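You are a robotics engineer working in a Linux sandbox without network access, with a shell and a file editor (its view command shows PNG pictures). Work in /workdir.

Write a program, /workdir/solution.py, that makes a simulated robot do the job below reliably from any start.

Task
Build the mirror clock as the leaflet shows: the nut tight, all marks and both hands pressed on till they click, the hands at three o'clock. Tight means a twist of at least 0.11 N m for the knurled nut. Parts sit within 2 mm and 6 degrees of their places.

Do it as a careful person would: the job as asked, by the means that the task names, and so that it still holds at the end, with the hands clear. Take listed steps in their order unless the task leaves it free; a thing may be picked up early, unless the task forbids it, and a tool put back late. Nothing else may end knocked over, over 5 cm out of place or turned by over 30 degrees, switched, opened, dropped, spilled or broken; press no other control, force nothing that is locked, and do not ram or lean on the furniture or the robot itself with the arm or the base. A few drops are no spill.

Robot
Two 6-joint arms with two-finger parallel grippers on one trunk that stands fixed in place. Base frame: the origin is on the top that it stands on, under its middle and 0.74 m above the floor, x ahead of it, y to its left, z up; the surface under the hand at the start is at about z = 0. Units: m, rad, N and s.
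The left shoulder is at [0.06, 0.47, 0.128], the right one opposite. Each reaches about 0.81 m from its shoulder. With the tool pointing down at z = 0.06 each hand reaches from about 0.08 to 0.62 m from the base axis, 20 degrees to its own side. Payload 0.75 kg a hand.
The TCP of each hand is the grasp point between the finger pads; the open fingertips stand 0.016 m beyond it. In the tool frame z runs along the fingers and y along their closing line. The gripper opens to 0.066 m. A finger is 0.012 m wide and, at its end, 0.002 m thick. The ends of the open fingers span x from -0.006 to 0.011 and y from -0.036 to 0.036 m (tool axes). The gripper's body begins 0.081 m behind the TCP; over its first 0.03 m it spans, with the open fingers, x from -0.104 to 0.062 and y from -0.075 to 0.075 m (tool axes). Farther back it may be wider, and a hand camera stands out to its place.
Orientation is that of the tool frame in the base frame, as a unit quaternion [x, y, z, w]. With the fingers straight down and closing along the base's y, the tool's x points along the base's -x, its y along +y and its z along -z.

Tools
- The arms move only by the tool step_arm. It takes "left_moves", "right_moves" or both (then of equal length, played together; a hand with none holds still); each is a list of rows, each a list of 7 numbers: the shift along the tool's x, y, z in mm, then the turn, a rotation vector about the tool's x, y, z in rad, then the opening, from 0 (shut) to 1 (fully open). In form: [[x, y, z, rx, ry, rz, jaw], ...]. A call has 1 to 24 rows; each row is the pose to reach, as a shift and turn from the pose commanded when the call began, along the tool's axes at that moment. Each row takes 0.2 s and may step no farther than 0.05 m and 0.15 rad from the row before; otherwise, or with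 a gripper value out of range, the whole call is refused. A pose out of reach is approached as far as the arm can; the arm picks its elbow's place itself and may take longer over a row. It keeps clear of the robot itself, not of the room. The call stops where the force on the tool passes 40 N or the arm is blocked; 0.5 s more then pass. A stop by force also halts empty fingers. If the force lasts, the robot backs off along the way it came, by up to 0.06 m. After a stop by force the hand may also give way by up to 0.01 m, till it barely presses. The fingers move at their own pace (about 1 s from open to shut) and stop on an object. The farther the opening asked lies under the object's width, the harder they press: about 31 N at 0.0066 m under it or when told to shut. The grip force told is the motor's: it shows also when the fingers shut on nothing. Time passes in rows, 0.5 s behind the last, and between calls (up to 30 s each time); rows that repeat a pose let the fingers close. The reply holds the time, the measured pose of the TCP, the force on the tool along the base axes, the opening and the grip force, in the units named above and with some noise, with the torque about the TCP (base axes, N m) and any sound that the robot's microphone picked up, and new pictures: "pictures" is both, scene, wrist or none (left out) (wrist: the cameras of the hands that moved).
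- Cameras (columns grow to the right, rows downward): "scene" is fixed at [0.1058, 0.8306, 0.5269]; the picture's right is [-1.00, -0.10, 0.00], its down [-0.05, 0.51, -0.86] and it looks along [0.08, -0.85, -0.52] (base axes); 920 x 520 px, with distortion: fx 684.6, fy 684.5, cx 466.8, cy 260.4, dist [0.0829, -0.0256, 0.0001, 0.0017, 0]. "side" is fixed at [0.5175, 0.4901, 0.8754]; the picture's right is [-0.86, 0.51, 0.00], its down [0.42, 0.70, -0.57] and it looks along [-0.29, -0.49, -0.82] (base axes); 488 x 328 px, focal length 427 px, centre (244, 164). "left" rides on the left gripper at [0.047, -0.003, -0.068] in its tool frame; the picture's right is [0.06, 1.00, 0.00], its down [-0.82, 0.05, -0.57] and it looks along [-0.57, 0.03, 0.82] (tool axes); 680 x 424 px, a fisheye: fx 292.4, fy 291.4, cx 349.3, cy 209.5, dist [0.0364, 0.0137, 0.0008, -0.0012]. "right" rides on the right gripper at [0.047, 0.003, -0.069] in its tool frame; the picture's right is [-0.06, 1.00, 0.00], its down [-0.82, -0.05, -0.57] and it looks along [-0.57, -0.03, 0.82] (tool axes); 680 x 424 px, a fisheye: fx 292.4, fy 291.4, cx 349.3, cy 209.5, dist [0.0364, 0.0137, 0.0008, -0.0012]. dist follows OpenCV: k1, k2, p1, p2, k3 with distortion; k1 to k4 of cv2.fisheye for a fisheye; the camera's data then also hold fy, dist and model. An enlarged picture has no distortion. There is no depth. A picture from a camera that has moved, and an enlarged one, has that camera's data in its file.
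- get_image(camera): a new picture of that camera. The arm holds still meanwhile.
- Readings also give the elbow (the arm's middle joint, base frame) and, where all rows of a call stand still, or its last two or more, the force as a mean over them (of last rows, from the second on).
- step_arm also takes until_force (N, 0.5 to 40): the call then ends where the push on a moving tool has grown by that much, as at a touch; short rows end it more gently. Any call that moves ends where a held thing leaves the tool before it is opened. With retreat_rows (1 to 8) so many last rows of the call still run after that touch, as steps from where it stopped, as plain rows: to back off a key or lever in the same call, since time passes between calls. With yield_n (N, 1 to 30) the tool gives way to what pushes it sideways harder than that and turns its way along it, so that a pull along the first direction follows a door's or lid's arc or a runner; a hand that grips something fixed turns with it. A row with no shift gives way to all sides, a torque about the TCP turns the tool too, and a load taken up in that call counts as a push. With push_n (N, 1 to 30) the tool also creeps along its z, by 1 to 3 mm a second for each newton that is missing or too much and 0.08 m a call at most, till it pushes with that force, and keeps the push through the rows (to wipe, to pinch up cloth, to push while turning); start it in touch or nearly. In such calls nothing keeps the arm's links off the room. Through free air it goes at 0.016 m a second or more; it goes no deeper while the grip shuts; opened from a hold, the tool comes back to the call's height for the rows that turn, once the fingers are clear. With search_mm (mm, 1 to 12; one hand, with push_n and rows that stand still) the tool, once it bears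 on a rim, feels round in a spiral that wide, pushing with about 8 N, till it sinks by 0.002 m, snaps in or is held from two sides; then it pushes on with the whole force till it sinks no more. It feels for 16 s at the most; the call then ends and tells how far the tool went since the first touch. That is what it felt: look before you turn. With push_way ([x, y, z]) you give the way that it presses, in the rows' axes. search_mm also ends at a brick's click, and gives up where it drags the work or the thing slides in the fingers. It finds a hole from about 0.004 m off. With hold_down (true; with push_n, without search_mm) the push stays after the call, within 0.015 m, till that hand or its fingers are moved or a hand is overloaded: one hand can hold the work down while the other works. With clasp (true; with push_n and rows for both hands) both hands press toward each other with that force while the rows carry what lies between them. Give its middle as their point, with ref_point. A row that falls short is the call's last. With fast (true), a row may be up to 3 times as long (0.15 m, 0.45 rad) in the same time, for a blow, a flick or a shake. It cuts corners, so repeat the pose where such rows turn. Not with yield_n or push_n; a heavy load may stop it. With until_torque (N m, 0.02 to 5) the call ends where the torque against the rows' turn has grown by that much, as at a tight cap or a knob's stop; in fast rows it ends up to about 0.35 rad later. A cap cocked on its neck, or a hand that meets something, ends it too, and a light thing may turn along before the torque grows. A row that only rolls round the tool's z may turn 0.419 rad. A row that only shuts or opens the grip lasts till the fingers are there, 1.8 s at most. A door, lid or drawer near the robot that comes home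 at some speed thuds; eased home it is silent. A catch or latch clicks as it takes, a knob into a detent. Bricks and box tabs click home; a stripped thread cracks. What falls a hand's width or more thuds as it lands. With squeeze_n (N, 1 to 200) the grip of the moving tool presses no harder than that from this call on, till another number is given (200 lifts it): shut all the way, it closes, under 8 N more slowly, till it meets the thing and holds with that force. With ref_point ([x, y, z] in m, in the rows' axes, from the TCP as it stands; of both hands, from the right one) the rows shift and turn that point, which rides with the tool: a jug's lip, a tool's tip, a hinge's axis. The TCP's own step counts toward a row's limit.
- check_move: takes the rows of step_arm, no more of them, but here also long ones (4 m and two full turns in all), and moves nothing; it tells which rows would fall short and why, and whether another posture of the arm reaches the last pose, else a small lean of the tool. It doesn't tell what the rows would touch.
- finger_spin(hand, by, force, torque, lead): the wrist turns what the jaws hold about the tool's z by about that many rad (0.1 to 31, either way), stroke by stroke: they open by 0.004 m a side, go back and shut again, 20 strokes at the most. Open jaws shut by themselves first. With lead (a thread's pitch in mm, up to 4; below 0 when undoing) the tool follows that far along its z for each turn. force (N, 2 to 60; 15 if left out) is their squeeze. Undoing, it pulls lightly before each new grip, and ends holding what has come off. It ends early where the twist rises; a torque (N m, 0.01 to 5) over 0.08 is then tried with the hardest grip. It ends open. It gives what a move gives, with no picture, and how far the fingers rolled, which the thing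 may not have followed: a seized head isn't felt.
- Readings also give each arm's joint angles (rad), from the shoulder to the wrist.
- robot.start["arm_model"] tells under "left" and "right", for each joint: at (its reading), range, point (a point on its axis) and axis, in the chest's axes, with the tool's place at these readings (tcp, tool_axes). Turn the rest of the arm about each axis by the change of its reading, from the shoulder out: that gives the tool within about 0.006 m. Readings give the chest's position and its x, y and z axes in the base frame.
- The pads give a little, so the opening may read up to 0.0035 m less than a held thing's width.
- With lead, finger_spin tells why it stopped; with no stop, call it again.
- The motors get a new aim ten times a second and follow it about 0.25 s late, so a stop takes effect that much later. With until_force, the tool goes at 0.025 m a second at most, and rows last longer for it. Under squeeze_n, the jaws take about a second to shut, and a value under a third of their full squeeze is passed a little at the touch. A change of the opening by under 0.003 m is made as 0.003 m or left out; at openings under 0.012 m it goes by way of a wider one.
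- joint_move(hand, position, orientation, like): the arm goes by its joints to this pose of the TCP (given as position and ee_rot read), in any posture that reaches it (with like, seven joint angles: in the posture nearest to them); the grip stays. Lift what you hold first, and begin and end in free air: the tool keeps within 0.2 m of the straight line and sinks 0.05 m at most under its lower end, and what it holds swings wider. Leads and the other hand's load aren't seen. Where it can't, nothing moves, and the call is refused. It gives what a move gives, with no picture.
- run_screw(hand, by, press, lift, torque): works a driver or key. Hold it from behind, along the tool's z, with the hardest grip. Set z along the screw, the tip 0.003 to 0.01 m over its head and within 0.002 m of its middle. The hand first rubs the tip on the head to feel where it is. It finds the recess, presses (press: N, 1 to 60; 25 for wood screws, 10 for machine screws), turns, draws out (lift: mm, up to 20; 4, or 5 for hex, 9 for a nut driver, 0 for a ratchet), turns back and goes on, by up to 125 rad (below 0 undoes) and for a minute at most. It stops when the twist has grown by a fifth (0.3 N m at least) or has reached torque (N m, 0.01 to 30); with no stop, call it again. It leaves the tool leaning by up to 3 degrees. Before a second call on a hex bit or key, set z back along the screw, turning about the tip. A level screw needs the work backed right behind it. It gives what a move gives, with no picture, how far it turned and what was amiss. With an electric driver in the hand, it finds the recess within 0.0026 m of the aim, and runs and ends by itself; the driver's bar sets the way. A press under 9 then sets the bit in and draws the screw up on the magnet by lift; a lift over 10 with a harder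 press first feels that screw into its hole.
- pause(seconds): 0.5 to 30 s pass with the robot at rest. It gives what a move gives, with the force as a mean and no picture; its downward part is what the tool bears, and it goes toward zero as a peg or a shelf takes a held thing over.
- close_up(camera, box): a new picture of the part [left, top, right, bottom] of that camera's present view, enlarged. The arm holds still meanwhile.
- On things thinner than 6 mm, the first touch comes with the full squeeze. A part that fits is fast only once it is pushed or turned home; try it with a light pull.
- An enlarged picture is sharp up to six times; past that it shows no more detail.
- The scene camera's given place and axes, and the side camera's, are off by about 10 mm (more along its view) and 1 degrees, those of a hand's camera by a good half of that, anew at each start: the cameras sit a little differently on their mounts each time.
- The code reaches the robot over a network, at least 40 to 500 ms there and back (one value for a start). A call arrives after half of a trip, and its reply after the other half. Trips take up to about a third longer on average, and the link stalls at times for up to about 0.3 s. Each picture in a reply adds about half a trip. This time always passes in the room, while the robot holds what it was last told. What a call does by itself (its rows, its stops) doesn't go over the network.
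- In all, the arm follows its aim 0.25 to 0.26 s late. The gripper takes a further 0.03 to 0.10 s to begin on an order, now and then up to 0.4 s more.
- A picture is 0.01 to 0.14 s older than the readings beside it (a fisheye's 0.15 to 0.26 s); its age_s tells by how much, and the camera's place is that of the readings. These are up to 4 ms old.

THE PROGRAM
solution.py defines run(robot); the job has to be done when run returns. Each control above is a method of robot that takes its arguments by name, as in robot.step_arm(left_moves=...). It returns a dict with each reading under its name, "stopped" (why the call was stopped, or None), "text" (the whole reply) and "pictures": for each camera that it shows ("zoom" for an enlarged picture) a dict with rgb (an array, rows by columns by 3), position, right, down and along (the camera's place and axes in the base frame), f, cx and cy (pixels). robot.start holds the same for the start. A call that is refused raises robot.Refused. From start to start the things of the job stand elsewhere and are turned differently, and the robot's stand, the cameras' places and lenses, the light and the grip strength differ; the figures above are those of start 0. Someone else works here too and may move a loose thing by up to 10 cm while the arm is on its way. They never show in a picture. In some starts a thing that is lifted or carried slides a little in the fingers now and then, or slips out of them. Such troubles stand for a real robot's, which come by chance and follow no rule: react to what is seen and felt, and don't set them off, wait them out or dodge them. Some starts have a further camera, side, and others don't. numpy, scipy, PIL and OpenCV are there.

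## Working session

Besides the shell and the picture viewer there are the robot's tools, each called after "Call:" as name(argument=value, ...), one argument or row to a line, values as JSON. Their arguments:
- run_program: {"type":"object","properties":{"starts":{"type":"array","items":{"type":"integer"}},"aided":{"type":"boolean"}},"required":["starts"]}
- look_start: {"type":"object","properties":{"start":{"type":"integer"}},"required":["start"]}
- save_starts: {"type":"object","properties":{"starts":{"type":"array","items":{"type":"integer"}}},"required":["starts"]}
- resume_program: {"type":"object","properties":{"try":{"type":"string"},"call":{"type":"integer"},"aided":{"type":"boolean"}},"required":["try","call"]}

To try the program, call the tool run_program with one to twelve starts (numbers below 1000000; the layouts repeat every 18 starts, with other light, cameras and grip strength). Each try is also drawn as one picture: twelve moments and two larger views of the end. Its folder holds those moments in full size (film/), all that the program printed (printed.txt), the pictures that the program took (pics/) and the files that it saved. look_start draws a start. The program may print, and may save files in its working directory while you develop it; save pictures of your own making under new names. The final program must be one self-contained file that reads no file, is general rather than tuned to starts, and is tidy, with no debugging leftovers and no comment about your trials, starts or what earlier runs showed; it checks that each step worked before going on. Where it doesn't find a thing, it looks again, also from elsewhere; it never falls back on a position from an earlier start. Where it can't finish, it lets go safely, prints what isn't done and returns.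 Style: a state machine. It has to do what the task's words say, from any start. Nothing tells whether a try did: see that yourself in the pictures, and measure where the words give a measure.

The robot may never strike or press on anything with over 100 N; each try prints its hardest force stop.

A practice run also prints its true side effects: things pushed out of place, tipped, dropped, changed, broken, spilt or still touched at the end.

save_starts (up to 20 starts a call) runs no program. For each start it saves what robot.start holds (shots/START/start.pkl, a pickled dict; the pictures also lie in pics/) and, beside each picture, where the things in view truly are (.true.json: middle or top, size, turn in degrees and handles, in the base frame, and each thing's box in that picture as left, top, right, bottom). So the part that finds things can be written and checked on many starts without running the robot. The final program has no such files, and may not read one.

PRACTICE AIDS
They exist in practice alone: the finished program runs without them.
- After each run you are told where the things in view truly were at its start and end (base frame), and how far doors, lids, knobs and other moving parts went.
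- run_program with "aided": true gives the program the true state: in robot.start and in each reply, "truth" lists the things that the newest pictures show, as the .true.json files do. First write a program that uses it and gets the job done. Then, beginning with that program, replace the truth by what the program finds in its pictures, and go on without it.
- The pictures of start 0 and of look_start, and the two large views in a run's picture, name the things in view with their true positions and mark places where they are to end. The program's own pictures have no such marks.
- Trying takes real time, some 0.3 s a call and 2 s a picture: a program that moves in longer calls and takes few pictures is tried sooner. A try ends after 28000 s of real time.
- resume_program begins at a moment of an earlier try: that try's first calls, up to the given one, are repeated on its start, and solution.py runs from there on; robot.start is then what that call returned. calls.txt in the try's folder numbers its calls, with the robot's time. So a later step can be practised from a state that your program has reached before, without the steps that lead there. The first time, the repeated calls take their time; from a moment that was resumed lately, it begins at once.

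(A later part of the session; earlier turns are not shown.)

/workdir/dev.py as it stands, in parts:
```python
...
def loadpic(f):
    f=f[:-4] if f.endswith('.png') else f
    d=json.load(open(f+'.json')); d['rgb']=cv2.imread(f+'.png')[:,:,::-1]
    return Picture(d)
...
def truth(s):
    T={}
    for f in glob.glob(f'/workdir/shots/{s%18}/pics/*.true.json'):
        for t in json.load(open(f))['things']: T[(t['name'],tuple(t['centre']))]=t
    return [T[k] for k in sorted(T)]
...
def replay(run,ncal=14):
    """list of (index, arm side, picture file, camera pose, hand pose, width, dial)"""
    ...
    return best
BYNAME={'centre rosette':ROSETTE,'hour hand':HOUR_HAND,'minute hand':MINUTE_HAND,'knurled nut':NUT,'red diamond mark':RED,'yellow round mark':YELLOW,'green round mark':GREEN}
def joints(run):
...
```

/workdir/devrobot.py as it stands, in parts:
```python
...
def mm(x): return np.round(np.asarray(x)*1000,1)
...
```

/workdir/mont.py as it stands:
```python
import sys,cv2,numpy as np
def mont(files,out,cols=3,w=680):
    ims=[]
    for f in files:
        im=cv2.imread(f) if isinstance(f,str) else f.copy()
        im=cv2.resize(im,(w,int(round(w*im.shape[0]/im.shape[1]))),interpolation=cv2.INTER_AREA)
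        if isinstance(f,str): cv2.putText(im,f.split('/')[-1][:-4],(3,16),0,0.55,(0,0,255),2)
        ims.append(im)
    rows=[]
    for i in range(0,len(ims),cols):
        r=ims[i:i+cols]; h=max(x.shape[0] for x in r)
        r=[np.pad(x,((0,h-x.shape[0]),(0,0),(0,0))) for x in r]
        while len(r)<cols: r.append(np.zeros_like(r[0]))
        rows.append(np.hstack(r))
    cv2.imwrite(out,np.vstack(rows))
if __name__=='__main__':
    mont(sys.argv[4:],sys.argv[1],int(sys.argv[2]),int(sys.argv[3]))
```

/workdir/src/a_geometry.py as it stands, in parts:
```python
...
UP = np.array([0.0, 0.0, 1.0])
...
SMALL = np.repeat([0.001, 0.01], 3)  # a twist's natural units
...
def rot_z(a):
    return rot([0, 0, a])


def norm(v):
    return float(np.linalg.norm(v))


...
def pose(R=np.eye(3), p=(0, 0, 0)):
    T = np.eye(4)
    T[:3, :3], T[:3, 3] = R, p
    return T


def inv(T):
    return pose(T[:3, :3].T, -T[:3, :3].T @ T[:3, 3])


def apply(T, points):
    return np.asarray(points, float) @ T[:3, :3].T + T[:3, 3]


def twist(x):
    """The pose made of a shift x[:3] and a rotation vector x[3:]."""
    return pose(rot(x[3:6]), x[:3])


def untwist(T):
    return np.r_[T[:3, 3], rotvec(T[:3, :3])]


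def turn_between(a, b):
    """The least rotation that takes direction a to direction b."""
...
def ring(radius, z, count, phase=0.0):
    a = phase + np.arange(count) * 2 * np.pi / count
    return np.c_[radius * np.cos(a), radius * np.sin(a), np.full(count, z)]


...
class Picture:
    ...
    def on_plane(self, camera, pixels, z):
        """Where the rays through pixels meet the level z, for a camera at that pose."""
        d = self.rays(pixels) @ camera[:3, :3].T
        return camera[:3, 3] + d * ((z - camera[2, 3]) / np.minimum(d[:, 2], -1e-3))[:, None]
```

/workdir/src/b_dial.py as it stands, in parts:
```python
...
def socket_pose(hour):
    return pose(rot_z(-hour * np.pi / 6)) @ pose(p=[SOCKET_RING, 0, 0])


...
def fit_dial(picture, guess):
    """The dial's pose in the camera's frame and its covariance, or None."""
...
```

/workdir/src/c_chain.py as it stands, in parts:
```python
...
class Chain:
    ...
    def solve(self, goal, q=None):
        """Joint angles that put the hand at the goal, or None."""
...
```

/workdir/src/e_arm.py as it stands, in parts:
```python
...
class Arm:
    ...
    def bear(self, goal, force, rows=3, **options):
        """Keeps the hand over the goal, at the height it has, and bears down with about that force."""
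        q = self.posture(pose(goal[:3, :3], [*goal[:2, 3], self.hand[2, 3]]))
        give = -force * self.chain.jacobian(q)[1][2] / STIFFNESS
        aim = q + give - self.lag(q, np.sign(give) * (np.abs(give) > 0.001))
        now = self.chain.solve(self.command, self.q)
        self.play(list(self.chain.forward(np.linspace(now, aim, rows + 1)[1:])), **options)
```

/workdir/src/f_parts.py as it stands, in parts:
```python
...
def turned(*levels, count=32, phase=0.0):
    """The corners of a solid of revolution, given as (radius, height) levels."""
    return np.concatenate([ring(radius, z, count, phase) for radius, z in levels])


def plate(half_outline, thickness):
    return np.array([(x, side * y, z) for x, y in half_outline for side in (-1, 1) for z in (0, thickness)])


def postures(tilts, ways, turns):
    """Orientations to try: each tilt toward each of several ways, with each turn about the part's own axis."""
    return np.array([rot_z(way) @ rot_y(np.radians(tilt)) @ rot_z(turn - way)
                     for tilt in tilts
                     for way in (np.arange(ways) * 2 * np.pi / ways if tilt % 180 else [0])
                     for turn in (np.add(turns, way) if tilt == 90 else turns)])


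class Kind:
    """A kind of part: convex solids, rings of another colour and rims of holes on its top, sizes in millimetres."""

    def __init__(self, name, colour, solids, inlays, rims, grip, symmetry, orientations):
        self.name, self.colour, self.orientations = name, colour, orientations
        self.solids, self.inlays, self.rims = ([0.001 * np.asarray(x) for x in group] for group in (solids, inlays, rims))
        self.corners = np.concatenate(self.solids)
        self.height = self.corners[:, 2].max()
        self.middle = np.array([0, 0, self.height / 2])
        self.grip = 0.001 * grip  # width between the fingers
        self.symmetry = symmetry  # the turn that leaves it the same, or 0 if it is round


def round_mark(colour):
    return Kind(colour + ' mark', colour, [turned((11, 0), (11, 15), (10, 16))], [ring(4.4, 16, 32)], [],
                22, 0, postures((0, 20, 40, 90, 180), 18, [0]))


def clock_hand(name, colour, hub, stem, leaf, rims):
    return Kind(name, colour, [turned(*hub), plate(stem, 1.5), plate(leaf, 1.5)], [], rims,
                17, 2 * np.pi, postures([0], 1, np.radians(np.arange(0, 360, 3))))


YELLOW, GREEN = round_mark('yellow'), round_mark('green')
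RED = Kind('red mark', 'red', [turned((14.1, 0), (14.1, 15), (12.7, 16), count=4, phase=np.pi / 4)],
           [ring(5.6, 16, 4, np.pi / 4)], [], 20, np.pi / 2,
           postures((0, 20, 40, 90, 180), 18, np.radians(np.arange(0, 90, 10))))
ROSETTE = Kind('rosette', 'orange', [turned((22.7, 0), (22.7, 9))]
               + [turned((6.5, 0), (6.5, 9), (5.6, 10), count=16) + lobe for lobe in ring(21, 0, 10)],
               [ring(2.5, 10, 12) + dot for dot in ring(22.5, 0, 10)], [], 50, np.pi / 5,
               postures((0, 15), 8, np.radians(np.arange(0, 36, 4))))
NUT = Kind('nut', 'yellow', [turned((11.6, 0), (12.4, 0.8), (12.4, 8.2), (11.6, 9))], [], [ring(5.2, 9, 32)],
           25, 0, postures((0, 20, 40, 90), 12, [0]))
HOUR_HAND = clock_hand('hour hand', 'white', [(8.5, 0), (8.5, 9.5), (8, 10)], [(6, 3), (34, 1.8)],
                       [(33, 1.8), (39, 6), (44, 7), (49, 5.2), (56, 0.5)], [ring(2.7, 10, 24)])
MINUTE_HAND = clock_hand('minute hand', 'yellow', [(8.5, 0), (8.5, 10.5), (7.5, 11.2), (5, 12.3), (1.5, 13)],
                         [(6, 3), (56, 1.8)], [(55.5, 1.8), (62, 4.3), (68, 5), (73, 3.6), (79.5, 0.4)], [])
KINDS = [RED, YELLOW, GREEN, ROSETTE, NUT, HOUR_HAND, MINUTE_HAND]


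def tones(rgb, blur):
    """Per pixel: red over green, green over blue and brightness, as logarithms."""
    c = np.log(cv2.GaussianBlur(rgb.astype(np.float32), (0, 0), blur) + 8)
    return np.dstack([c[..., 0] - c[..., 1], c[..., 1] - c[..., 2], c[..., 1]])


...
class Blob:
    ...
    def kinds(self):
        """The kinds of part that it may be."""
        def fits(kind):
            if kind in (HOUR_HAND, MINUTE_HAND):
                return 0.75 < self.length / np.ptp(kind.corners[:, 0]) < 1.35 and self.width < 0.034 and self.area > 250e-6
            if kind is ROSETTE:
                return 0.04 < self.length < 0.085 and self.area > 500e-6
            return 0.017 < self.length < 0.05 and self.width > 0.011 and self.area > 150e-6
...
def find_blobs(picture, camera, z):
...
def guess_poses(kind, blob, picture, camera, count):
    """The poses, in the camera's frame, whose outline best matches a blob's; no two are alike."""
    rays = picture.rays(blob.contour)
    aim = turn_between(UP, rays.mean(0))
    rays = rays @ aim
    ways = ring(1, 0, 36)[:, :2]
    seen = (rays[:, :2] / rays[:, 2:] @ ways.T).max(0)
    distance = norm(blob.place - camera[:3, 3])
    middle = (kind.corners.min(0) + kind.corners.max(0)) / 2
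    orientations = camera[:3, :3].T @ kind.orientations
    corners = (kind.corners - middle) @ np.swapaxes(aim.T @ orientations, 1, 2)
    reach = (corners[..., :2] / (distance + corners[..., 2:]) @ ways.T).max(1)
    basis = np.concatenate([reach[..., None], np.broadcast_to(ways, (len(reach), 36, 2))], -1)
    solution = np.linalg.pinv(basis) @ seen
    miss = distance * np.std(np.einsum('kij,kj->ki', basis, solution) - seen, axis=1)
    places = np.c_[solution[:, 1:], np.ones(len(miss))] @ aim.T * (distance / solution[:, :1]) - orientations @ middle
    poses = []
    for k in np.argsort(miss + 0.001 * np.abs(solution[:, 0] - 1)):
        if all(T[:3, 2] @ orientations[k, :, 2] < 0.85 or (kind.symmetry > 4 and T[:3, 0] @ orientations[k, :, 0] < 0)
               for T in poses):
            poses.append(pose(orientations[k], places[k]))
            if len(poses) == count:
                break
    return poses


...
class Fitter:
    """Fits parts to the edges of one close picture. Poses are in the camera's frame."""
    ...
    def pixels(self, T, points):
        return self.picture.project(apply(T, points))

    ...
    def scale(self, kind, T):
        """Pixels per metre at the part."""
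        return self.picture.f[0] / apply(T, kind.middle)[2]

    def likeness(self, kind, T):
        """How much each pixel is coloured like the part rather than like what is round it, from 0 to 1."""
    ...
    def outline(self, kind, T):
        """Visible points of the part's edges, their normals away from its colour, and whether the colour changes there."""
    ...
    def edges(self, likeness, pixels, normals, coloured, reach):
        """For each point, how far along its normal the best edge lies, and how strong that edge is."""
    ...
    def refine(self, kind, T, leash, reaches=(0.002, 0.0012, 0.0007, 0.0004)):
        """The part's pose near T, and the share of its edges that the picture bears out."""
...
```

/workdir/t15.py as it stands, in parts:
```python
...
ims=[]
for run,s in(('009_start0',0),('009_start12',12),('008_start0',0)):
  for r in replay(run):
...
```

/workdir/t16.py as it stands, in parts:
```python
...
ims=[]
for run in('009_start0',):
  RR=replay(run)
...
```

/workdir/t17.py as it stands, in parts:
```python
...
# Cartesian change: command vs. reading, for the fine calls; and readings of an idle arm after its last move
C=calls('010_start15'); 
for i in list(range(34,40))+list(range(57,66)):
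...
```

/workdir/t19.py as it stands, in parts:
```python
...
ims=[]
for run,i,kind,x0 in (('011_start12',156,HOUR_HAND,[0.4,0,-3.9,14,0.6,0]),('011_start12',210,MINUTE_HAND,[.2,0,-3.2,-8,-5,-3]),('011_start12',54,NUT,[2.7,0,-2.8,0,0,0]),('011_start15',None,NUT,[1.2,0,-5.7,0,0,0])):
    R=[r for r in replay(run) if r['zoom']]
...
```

View /workdir/my/m.jpg

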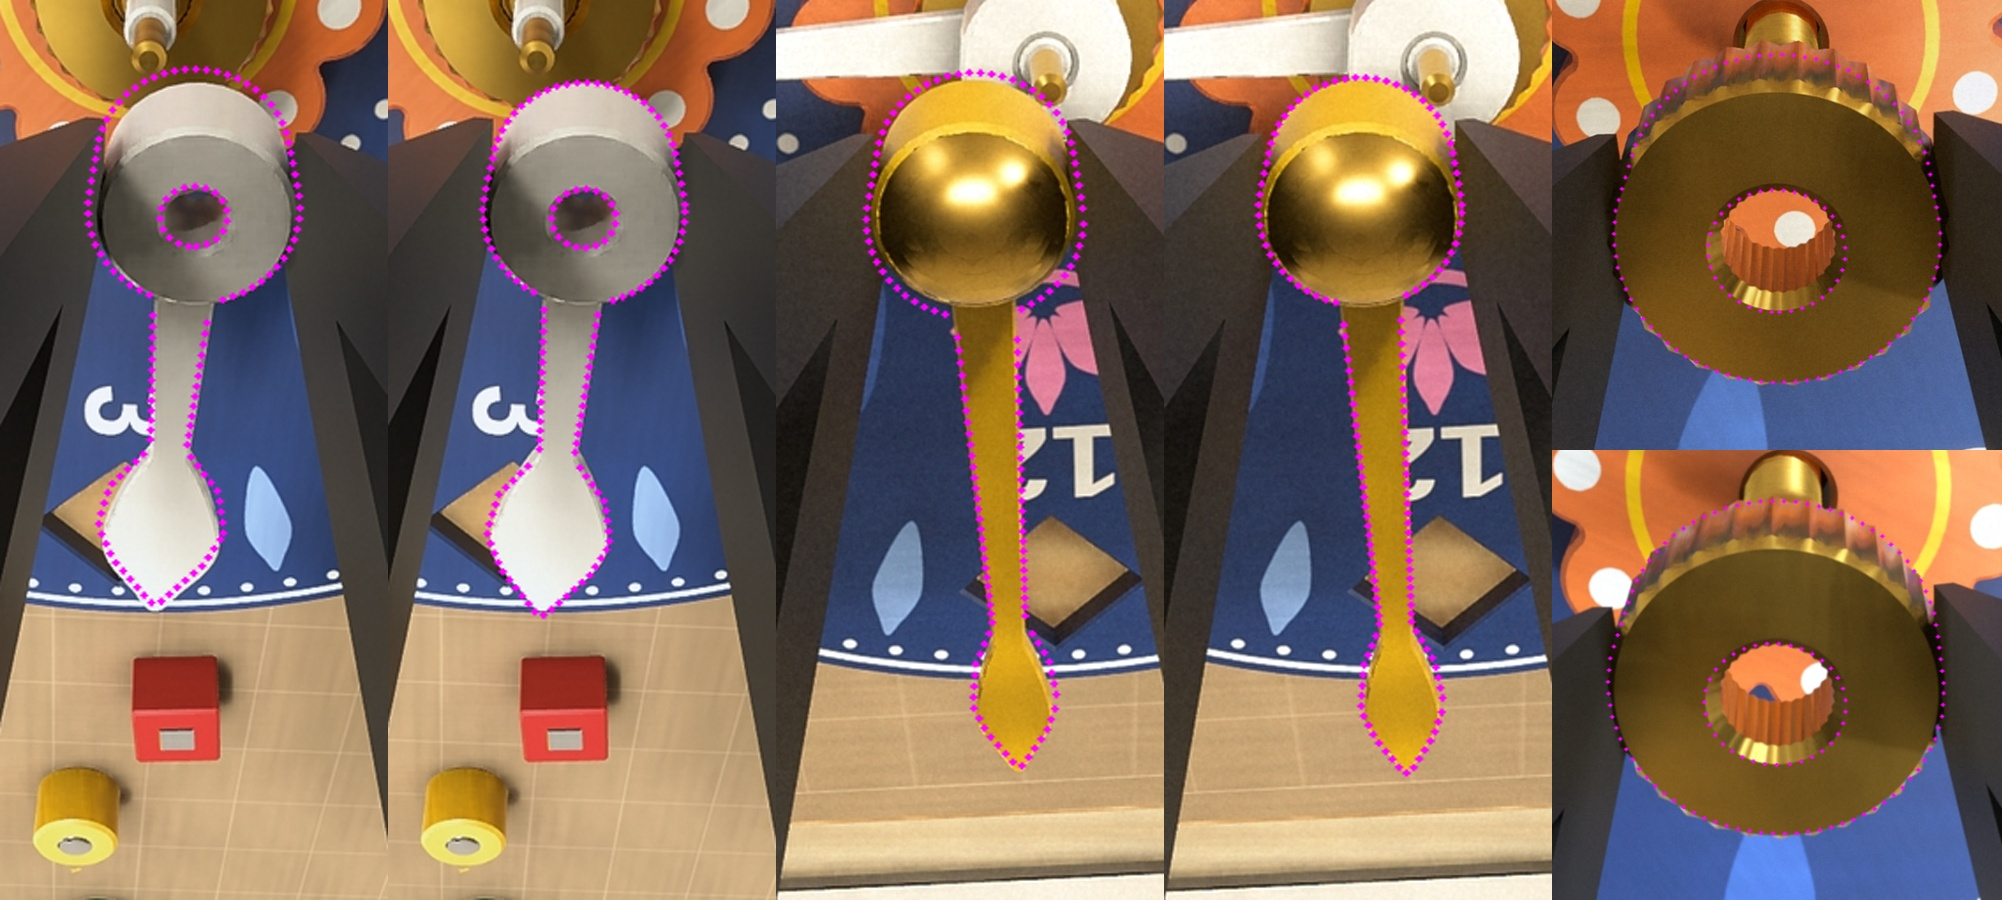

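```bash
cd /workdir && cat > bundle.py <<'E'
from dev import *
def hour(p): return clock_hand('hour hand','white',[(p[0],0),(p[0],p[1]-0.5),(p[0]-0.5,p[1])],[(6,p[2]),(p[4]+1,p[3])],[(p[4],p[3]),(p[4]+(p[7]-p[4])*.26,p[5]),(p[4]+(p[7]-p[4])*.48,p[6]),(p[4]+(p[7]-p[4])*.7,p[8]),(p[7],0.4)],[ring(p[9],p[1],24)])
def minute(p): return clock_hand('minute hand','yellow',[(p[0],0),(p[0],p[1]-0.5),(p[0]-0.5,p[1]),(5,p[1]+(13-p[1])*.6),(1.5,13)],[(6,p[2]),(p[4]+1,p[3])],[(p[4],p[3]),(p[4]+(p[7]-p[4])*.26,p[5]),(p[4]+(p[7]-p[4])*.48,p[6]),(p[4]+(p[7]-p[4])*.7,p[8]),(p[7],0.4)],[])
def nut(p): return Kind('nut','yellow',[turned((p[0]-0.8,0),(p[0],0.8),(p[0],p[1]-0.8),(p[0]-0.8,p[1]))],[],[ring(p[2],p[1],32)],25,0,NUT.orientations)
def rosette(p): return Kind('rosette','orange',[turned((p[0],0),(p[0],p[5]-1))]+[turned((p[2],0),(p[2],p[5]-1),(p[2]-0.9,p[5]),count=16)+l for l in ring(p[1],0,10)],[ring(p[4],p[5],12)+d for d in ring(p[3],0,10)],[],50,np.pi/5,ROSETTE.orientations)
def mark(c): return lambda p: Kind(c+' mark',c,[turned((p[0],0),(p[0],p[1]-p[2]),(p[0]-p[2],p[1]))],[ring(p[3],p[1]+p[4],32)],[],22,0,YELLOW.orientations)
def red(p): return Kind('red mark','red',[turned((p[0]*1.414,0),(p[0]*1.414,p[1]-p[2]),((p[0]-p[2])*1.414,p[1]),count=4,phase=np.pi/4)],[ring(p[3]*1.414,p[1]+p[4],4,np.pi/4)],[],20,np.pi/2,RED.orientations)
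M={HOUR_HAND:(hour,[8.1,10,3,1.8,33,6,7,56,5.2,2.7]),MINUTE_HAND:(minute,[8.1,10,3,1.8,55.5,4.3,5,79.5,3.6]),NUT:(nut,[12.5,9,5.2]),ROSETTE:(rosette,[22.7,21,6.5,22.5,2.5,10]),YELLOW:(mark('yellow'),[11,16,1,4.4,0.3]),GREEN:(mark('green'),[11,16,1,4.4,0.3]),RED:(red,[10,16,1,4,0.3])}
data={k:[] for k in M}
def upright(W,z=None): return pose(turn_between(W[:3,2],UP)@W[:3,:3],W[:3,3])
for run in ('009_start0','009_start12','010_start0','010_start4','010_start11','010_start5','010_start15','011_start12','011_start15'):
    s=int(run.split('start')[1]); RR=replay(run)
    for j,r in enumerate(RR):
        if not r['zoom'] or r['width']<0.06: continue
        p=loadpic(r['file']); aim=p.on_plane(r['cam'],[[340,340]],0.013)[0]
        t=min(truth(s),key=lambda t:norm(np.array(t['centre'])-aim))
        if norm(np.array(t['centre'])-aim)>0.012 or t['tilt']: continue
        k=BYNAME[t['name']]; k2=M[k][0](M[k][1]); F=Fitter(p,r['mount'],r['width']); z=t['foot_top_z'][0]; cam=r['cam']
        prior=lambda T,cam=cam,z=z: np.r_[(cam@T)[:2,2]/0.008,((cam@T)[2,3]-z)/0.0015]
        bs=[b for b in sorted(find_blobs(p,cam,t['centre'][2]),key=lambda b:norm(b.place-t['centre'])) if k in b.kinds()]
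        if not bs: print('no blob',r['file']); continue
        T,sc=max((F.refine(k2,inv(cam)@upright(cam@T),prior) for T in guess_poses(k,bs[0],p,cam,3)),key=lambda x:x[1])
        if sc>0.45: data[k].append([F,T,prior,r['file']])
        else: print('poor',k.name,sc,r['file'])
def seated(run,i,k,z,sz,yaw):
    RR=replay(run); j=[n for n,r in enumerate(RR) if r['i']==i][0]; r=RR[j]; f=RR[j-1]
    D=fit_dial(loadpic(f['file']),inv(f['cam'])@f['dial'])[0]; F=Fitter(loadpic(r['file']),r['mount'],r['width']); k2=M[k][0](M[k][1])
    prior=lambda T: np.r_[(inv(D)@T)[:2,3]/0.0003,((inv(D)@T)[2,3]-z)/sz,(inv(D)@T)[:2,2]/0.004]
    T,sc=max((F.refine(k2,D@pose(rot_z(y),[0,0,z]),prior) for y in yaw),key=lambda x:x[1]); print('seated',k.name,sc,(untwist(inv(D)@T)*1000).round(1)); data[k].append([F,T,prior,r['file']])
seated('011_start12',129,NUT,0.010,0.0003,[0]); seated('011_start12',129,ROSETTE,0,0.0002,np.radians(np.arange(0,36,6))); seated('011_start12',191,HOUR_HAND,0.021,0.0005,[-np.pi/2]); seated('011_start12',177,HOUR_HAND,0.021,0.0005,[-np.pi/2])
for run,i,k,x0 in (('011_start12',156,HOUR_HAND,[0.4,0,-4,14,0.6,0]),('011_start12',210,MINUTE_HAND,[.2,0,-4,-8,-5,-3])):
    r=[r for r in replay(run) if r['i']==i][0]; F=Fitter(loadpic(r['file']),r['mount'],r['width'])
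    prior=lambda T,m=r['mount']: np.r_[(m@T)[1,3]/0.0005,((m@T)[2,3]+0.004)/0.0004,(m@T)[:2,2]/0.02]
    data[k].append([F,F.refine(M[k][0](M[k][1]),inv(r['mount'])@twist(np.array(x0)/1000),prior)[0],prior,r['file']])
for k,(build,p0) in M.items():
    p=np.array(p0,float); n=len(p)
    for it in range(3):
        H=np.eye(n)/1.0**2; g=(p-p0)/1.0**2; kind=build(p); sc=[]
        for d in data[k]:
            F,T,prior,_=d; T,s=F.refine(kind,T,prior,(0.0007,0.0004)); d[1]=T; sc.append(s)
            P,N,c=F.outline(kind,T); px=F.pixels(T,P); scale=F.scale(kind,T); sh,st=F.edges(F.likeness(kind,T),px,N,c,max(3,0.0007*scale))
            w=np.minimum(st/0.3,1)/np.sqrt((0.0002*scale)**2+sh**2)/2
            Jx=np.array([((F.pixels(T@twist(e*SMALL*1e-3),P)-px)*N).sum(1)/1e-3 for e in np.eye(6)]).T; Kx=np.array([(prior(T@twist(e*SMALL*1e-3))-prior(T))/1e-3 for e in np.eye(6)]).T
            Jp=[]
            for e in np.eye(n):
                P2,N2,_=F.outline(build(p+0.2*e),T); q=F.pixels(T,P2); dd,ii=cKDTree(q).query(px); v=((q[ii]-px)*N2[ii]).sum(1)/0.2; Jp.append(np.where((N2[ii]*N).sum(1)>0.9,v,0))
            A=np.r_[np.c_[np.array(Jp).T,Jx]*w[:,None],np.c_[np.zeros((len(Kx),n)),Kx]]; b=np.r_[-sh*w,prior(T)]
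            AA=A.T@A+1e-6*np.eye(n+6); Ab=A.T@b; S=AA[:n,n:]@np.linalg.inv(AA[n:,n:]); H+=AA[:n,:n]-S@AA[n:,:n]; g+=Ab[:n]-S@Ab[n:]
        p-=np.linalg.solve(H,g)
    print(k.name,len(data[k]),p.round(2),'+-',np.sqrt(np.diag(np.linalg.inv(H))).round(2),'scores',np.round(sc,2),'prior z',np.round([d[2](d[1])[2 if len(d[2](d[1]))!=4 else 1] for d in data[k]],1))
E
python3 bundle.py; python3 -c "
from dev import *
print({t['name']:t['size'] for t in truth(12)})"
```

```text
poor rosette 0.2352567127146132 /workdir/runs/009_start0/pics/026_zoom.png
poor rosette 0.2571209680687552 /workdir/runs/009_start12/pics/026_zoom.png
poor hour hand 0.370410281855606 /workdir/runs/009_start12/pics/034_zoom.png
poor nut 0.41025653087194125 /workdir/runs/009_start12/pics/216_zoom.png
seated nut 0.75265212095595 [-0.2  0.1 10.3 -1.1 -0.  51.8]
seated rosette 0.5668812405557019 [ -0.9  -0.3   0.5  -2.3  -3.5 -97.3]
seated hour hand 0.8213007674229736 [    0.2     0.2    22.3     0.1     4.5 -1569.7]
seated hour hand 0.783445334082363 [    0.3     0.3    21.9    -1.9    -0.1 -1567.9]
hour hand 11 [ 8.22  9.39  3.09  2.04 32.1   4.94  6.85 57.15  5.74  2.59] +- [0.03 0.11 0.05 0.04 0.2  0.1  0.07 0.16 0.07 0.04] scores [0.88 0.9  0.73 0.9  0.82 0.9  0.85 0.91 0.91 0.91 0.78] prior z [ 0.6  0.5  1.3  0.3  0.1  0.7  0.2  0.5  1.6  1.2 -1.4]
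minute hand 10 [ 8.2   9.39  3.22  1.99 57.1   3.67  4.83 81.    3.98] +- [0.03 0.12 0.03 0.03 0.3  0.09 0.06 0.15 0.07] scores [0.92 0.94 0.83 0.93 0.97 0.85 0.77 0.93 0.92 0.79] prior z [ 0.8  0.9  0.6  1.3  1.2  1.1  0.7  1.3  0.6 -1.8]
nut 9 [12.58  9.07  5.19] +- [0.04 0.13 0.03] scores [0.63 0.79 0.87 0.63 0.88 0.64 0.61 0.64 0.76] prior z [-0.4  1.5  1.9 -0.8  1.9 -0.7 -0.8 -0.2 -0.3]
rosette 8 [23.3  21.3   6.77 22.34  2.61  9.21] +- [0.09 0.06 0.04 0.04 0.01 0.12] scores [0.97 0.95 0.96 0.96 0.95 0.96 0.95 0.86] prior z [ 0.7  0.7  0.8  0.4  0.6  0.6  0.7 -0.2]
yellow mark 0 [11.  16.   1.   4.4  0.3] +- [1. 1. 1. 1. 1.] scores [] prior z []
green mark 0 [11.  16.   1.   4.4  0.3] +- [1. 1. 1. 1. 1.] scores [] prior z []
red mark 8 [10.09 15.54  0.51  4.01 -0.35] +- [0.05 0.56 0.56 0.03 0.55] scores [0.89 0.91 0.86 0.9  0.86 0.87 0.89 0.89] prior z [-0.2  0.3  0.6 -0.  -0.5  0.  -0.3  0.1]
{'centre rosette': [0.052, 0.055, 0.01], 'green round mark': [0.022, 0.022, 0.016], 'hour hand': [0.064, 0.017, 0.01], 'knurled nut': [0.025, 0.025, 0.009], 'minute hand': [0.017, 0.088, 0.013], 'red diamond mark': [0.028, 0.028, 0.016], 'yellow round mark': [0.022, 0.022, 0.016]}
```

```bash
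cd /workdir && python3 - <<'E'
s=open('bundle.py').read()
a=s.index('def hour'); b=s.index('data={')
s=s[:a]+'''def pl(h,z0,z1): return np.array([(x,sd*y,z) for x,y in h for sd in(-1,1) for z in(z0,z1)])
def hand(name,col,hub,p,L,rims):
    return Kind(name,col,[turned(*hub),pl([(6,p[2]),(p[4]+1,p[3])],p[1],p[7]),pl([(p[4],p[3]),(p[4]+(L-p[4])*.22,p[5]),(p[4]+(L-p[4])*.46,p[6]),(p[4]+(L-p[4])*.7,p[8]),(L,0.5)],p[1],p[7])],[],rims,17,2*np.pi,HOUR_HAND.orientations)
def hour(p): return hand('hour hand','white',[(p[0]-p[10],0),(p[0],p[10]),(p[0],10-p[11]),(p[0]-p[11],10)],p,56,[ring(p[9],10,24)])
def minute(p): return hand('minute hand','yellow',[(p[0]-p[10],0),(p[0],p[10]),(p[0],p[9]-.5),(p[0]-0.5,p[9]),(5,p[9]+(13-p[9])*.6),(1.5,13)],p,80,[])
def nut(p): return Kind('nut','yellow',[turned((p[0]-p[1],0),(p[0],p[1]),(p[0],9-p[3]),(p[0]-p[3],9))],[],[ring(p[2],9,32)],25,0,NUT.orientations)
def rosette(p): return Kind('rosette','orange',[turned((p[0]-p[5],0),(p[0],p[5]),(p[0],9.2))]+[turned((p[2]-p[5],0),(p[2],p[5]),(p[2],10-p[6]),(p[2]-p[6],10),count=16)+l for l in ring(p[1],0,10)],[ring(p[4],10,12)+d for d in ring(p[3],0,10)],[],50,np.pi/5,ROSETTE.orientations)
def mark(c): return lambda p: Kind(c+' mark',c,[turned((p[0]-p[1],0),(p[0],p[1]),(p[0],16-p[2]),(p[0]-p[2],16))],[ring(p[3],16+p[4],32)],[],22,0,YELLOW.orientations)
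def red(p): return Kind('red mark','red',[turned(((p[0]-p[1])*1.414,0),(p[0]*1.414,p[1]),(p[0]*1.414,16-p[2]),((p[0]-p[2])*1.414,16),count=4,phase=np.pi/4)],[ring(p[3]*1.414,16+p[4],4,np.pi/4)],[],20,np.pi/2,RED.orientations)
M={HOUR_HAND:(hour,[8.2,0.5,3,2,32,4.5,6.8,2,5.7,2.6,0.6,0.6]),MINUTE_HAND:(minute,[8.2,0.5,3.2,2,56,3.5,4.8,2,4,10,0.6]),NUT:(nut,[12.6,0.8,5.2,0.8]),ROSETTE:(rosette,[23.3,21.3,6.75,22.3,2.6,0.7,0.8]),YELLOW:(mark('yellow'),[11,0.6,1,4.4,0.3]),GREEN:(mark('green'),[11,0.6,1,4.4,0.3]),RED:(red,[10,0.6,0.7,4,0.2])}
'''+s[b:]
s=s.replace("for run in ('009_start0',","for run in ('008_start0','009_start0',").replace("r['width']<0.06","r['width']<0.03")
s=s.replace("for k,(build,p0) in M.items():",'''for run in ('009_start0','009_start12'):
    for r in replay(run):
        if not r['zoom'] or not 0.028<r['width']<0.035: continue
        p=loadpic(r['file']); f=fit_dial(p,inv(r['cam'])@r['dial'])
        if f is None: continue
        aim=apply(inv(f[0]),p.on_plane(r['cam'],[[340,340]],0.036)[0]@np.eye(3) if 0 else apply(inv(r['cam']),p.on_plane(r['cam'],[[340,340]],0.036)[0])); h=min(range(12),key=lambda h:norm(socket_pose(h)[:3,3]-aim)); S=f[0]@socket_pose(h)
        F=Fitter(p,r['mount'],r['width']); prior=lambda T,S=S: np.r_[(inv(S)@T)[:2,3]/0.0005,((inv(S)@T)[2,3]+0.0045)/0.001,(inv(S)@T)[:2,2]/0.02]
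        T,sc=F.refine(M[YELLOW][0](M[YELLOW][1]),S@pose(p=[0,0,-0.005]),prior); print('socket',h,round(sc,2),(untwist(inv(S)@T)*1000).round(1))
for k,(build,p0) in M.items():''')
open('bundle.py','w').write(s)
E
python3 bundle.py
```

```text
poor rosette 0.26989565834327495 /workdir/runs/009_start0/pics/026_zoom.png
poor rosette 0.2548148893510933 /workdir/runs/009_start12/pics/026_zoom.png
poor hour hand 0.38210780159073027 /workdir/runs/009_start12/pics/034_zoom.png
poor nut 0.4056214699347874 /workdir/runs/009_start12/pics/216_zoom.png
seated nut 0.7691296886389585 [ -0.2   0.1  10.2  -2.   -1.9 -40.6]
seated rosette 0.864618630417102 [ -1.1   0.2  -0.8  -4.4  -1.5 532.7]
seated hour hand 0.9162047264186626 [    0.2     0.     21.5     0.9     6.2 -1566.5]
seated hour hand 0.9062171933303932 [    0.3     0.1    21.2    -0.5     2.8 -1565.5]
hour hand 11 [ 8.03  0.72  2.99  1.93 31.66  4.4   6.5   2.75  5.76  2.53  0.97 -0.09] +- [0.04 0.16 0.05 0.05 0.2  0.1  0.06 0.14 0.07 0.03 0.15 0.09] scores [0.89 0.93 0.84 0.89 0.8  0.92 0.86 0.9  0.91 0.92 0.78] prior z [ 1.   0.5  1.2  0.3  0.3  0.9  0.4  0.6  1.4  0.5 -1.5]
minute hand 10 [ 8.12  0.85  3.09  1.87 56.8   3.33  4.62  2.9   3.9  10.49  1.17] +- [0.03 0.25 0.04 0.03 0.26 0.09 0.06 0.25 0.07 0.25 0.27] scores [0.92 0.93 0.95 0.92 0.96 0.86 0.77 0.93 0.91 0.84] prior z [ 0.9  0.9  0.5  1.4  1.4  1.   0.9  1.4  0.6 -2.3]
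nut 9 [12.62  0.77  5.16  0.98] +- [0.05 0.14 0.03 0.12] scores [0.64 0.74 0.86 0.63 0.87 0.64 0.63 0.65 0.79] prior z [-0.8 -0.4  1.9 -0.9  2.  -0.6 -0.6 -0.2  1.4]
rosette 8 [23.15 21.2   6.67 22.24  2.6   0.75  0.63] +- [0.09 0.06 0.04 0.04 0.01 0.13 0.07] scores [0.98 0.97 0.97 0.97 0.96 0.97 0.96 0.86] prior z [ 0.7  0.6  0.6  0.3  0.5  0.5  0.6 -0.5]
yellow mark 4 [11.18  0.67  0.96  4.63  0.19] +- [0.1  0.6  0.52 0.05 0.51] scores [0.99 0.96 0.99 0.96] prior z [ 0.1  0.2 -0.  -0. ]
green mark 4 [11.12  0.62  0.89  4.62  0.24] +- [0.1  0.62 0.54 0.05 0.53] scores [0.98 0.95 0.96 0.88] prior z [ 0.1  0.2 -0.1  0.1]
red mark 8 [10.05  0.63  0.42  3.99 -0.25] +- [0.06 0.61 0.54 0.04 0.54] scores [0.89 0.91 0.86 0.9  0.86 0.86 0.89 0.89] prior z [-0.2  0.3  0.6 -0.  -0.4 -0.  -0.3  0.2]
```

```bash
cd /workdir
python3 - <<'E'
s=open('src/f_parts.py').read()
a=s.index('def plate('); b=s.index('def postures(')
s=s[:a]+'''def blade(half_outline):
    return np.array([(x, side * y, z) for x, y in half_outline for side in (-1, 1) for z in (0.8, 2.8)])


'''+s[b:]
a=s.index('class Kind:'); b=s.index('def tones(')
s=s[:a]+'''class Kind:
    """A kind of part, sizes in millimetres: convex solids, inlays of another colour on top, and rims seen on top."""

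    def __init__(self, name, colour, solids, inlays, rims, symmetry, orientations, width, tips):
        self.name, self.colour, self.orientations = name, colour, orientations
        self.solids, self.inlays, self.rims = ([0.001 * np.asarray(x) for x in group] for group in (solids, inlays, rims))
        self.corners = np.concatenate(self.solids)
        self.height = self.corners[:, 2].max()
        self.middle = np.array([0, 0, self.height / 2])
        self.centre = (self.corners.min(0) + self.corners.max(0)) / 2
        self.radius = np.linalg.norm(self.corners - self.centre, axis=1).max()
        self.symmetry = symmetry  # the turn that leaves it the same, or 0 if it is round
        self.width = 0.001 * width  # between the fingers, which close along its y
        self.tips = 0.001 * tips  # how high above its underside the fingertips take it
        self.is_mark, self.is_hand = name.endswith('mark'), name.endswith('hand')


def round_mark(colour):
    return Kind(colour + ' mark', colour, [turned((10.4, 0), (11, 0.6), (11, 15.1), (10.1, 16))], [ring(4.6, 16, 32)], [],
                0, postures((0, 20, 40, 90, 180), 18, [0]), 22, 8)


def clock_hand(name, colour, hub, stem, leaf, rims):
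    return Kind(name, colour, [turned((7, 0), (8, 1), *hub), blade(stem), blade(leaf)], [], rims,
                2 * np.pi, postures([0], 1, np.radians(np.arange(0, 360, 3))), 16.5, 3.5)


YELLOW, GREEN = round_mark('yellow'), round_mark('green')
RED = Kind('red mark', 'red', [turned((13.3, 0), (14.15, 0.6), (14.15, 15.4), (13.3, 16), count=4, phase=np.pi / 4)],
           [ring(5.65, 16, 4, np.pi / 4)], [], np.pi / 2,
           postures((0, 20, 40, 90, 180), 18, np.radians(np.arange(0, 90, 10))), 20, 8)
ROSETTE = Kind('rosette', 'orange', [turned((22.3, 0), (23, 0.7), (23, 9.2))]
               + [turned((5.9, 0), (6.63, 0.7), (6.63, 9.3), (6, 10), count=16) + lobe for lobe in ring(21.1, 0, 10)],
               [ring(2.6, 10, 12) + dot for dot in ring(22.15, 0, 10)], [], np.pi / 5,
               postures((0, 15), 8, np.radians(np.arange(0, 36, 4))), 52.3, 3.5)
NUT = Kind('nut', 'yellow', [turned((11.8, 0), (12.6, 0.8), (12.6, 8), (11.6, 9))], [],
           [ring(5.15, 9, 32), ring(11.6, 9, 32)], 0, postures((0, 20, 40, 90), 12, [0]), 25, 3.5)
HOUR_HAND = clock_hand('hour hand', 'white', [(8, 9.7), (7.7, 10)], [(6, 3), (32.7, 1.93)],
                       [(31.7, 1.93), (37, 4.4), (42.9, 6.5), (48.7, 5.75), (56, 0.5)], [ring(2.55, 10, 24)])
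MINUTE_HAND = clock_hand('minute hand', 'yellow', [(8.05, 10), (7.5, 10.5), (5, 12), (1.5, 13)], [(6, 3.1), (57.8, 1.87)],
                         [(56.8, 1.87), (61.9, 3.33), (67.5, 4.62), (73, 3.9), (80, 0.5)], [])
KINDS = [RED, YELLOW, GREEN, ROSETTE, NUT, HOUR_HAND, MINUTE_HAND]


'''+s[b:]
s=s.replace("    middle = (kind.corners.min(0) + kind.corners.max(0)) / 2\n","").replace("(kind.corners - middle)","(kind.corners - kind.centre)").replace("orientations @ middle","orientations @ kind.centre").replace("kind.symmetry > 4 and","kind.is_hand and").replace("if kind in (HOUR_HAND, MINUTE_HAND):","if kind.is_hand:")
open('src/f_parts.py','w').write(s)
E
cat > t20.py <<'E'
from dev import *
ims=[]
for run in sys.argv[1:]:
    s=int(run.split('start')[1]); T=truth(s)
    for r in replay(run):
        if r['zoom'] or r['hand'][2,3]<0.18 or r['i']<14: continue
        p=loadpic(r['file']); im=p.rgb[:,:,::-1].copy()
        for b in find_blobs(p,r['cam'],0.014):
            ks=b.kinds(); ok=-0.05<b.place[0]<r['dial'][0,3]+0.2 and abs(b.place[1])<0.6
            if ok: cv2.polylines(im,[b.contour.astype(np.int32)],True,(255,0,255) if ks else (255,255,0),1)
            if ks and ok: cv2.putText(im,b.colour[0]+str(len(ks)),tuple(b.contour.max(0).astype(int)),0,0.5,(0,0,0),1)
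        ims.append(im)
print(len(ims))
ims=ims[:6]
cv2.imwrite('my/m.jpg',np.vstack([np.hstack(ims[k:k+3]) for k in range(0,len(ims)-2,3)]))
E
python3 t20.py 010_start11
```

```text
6
```

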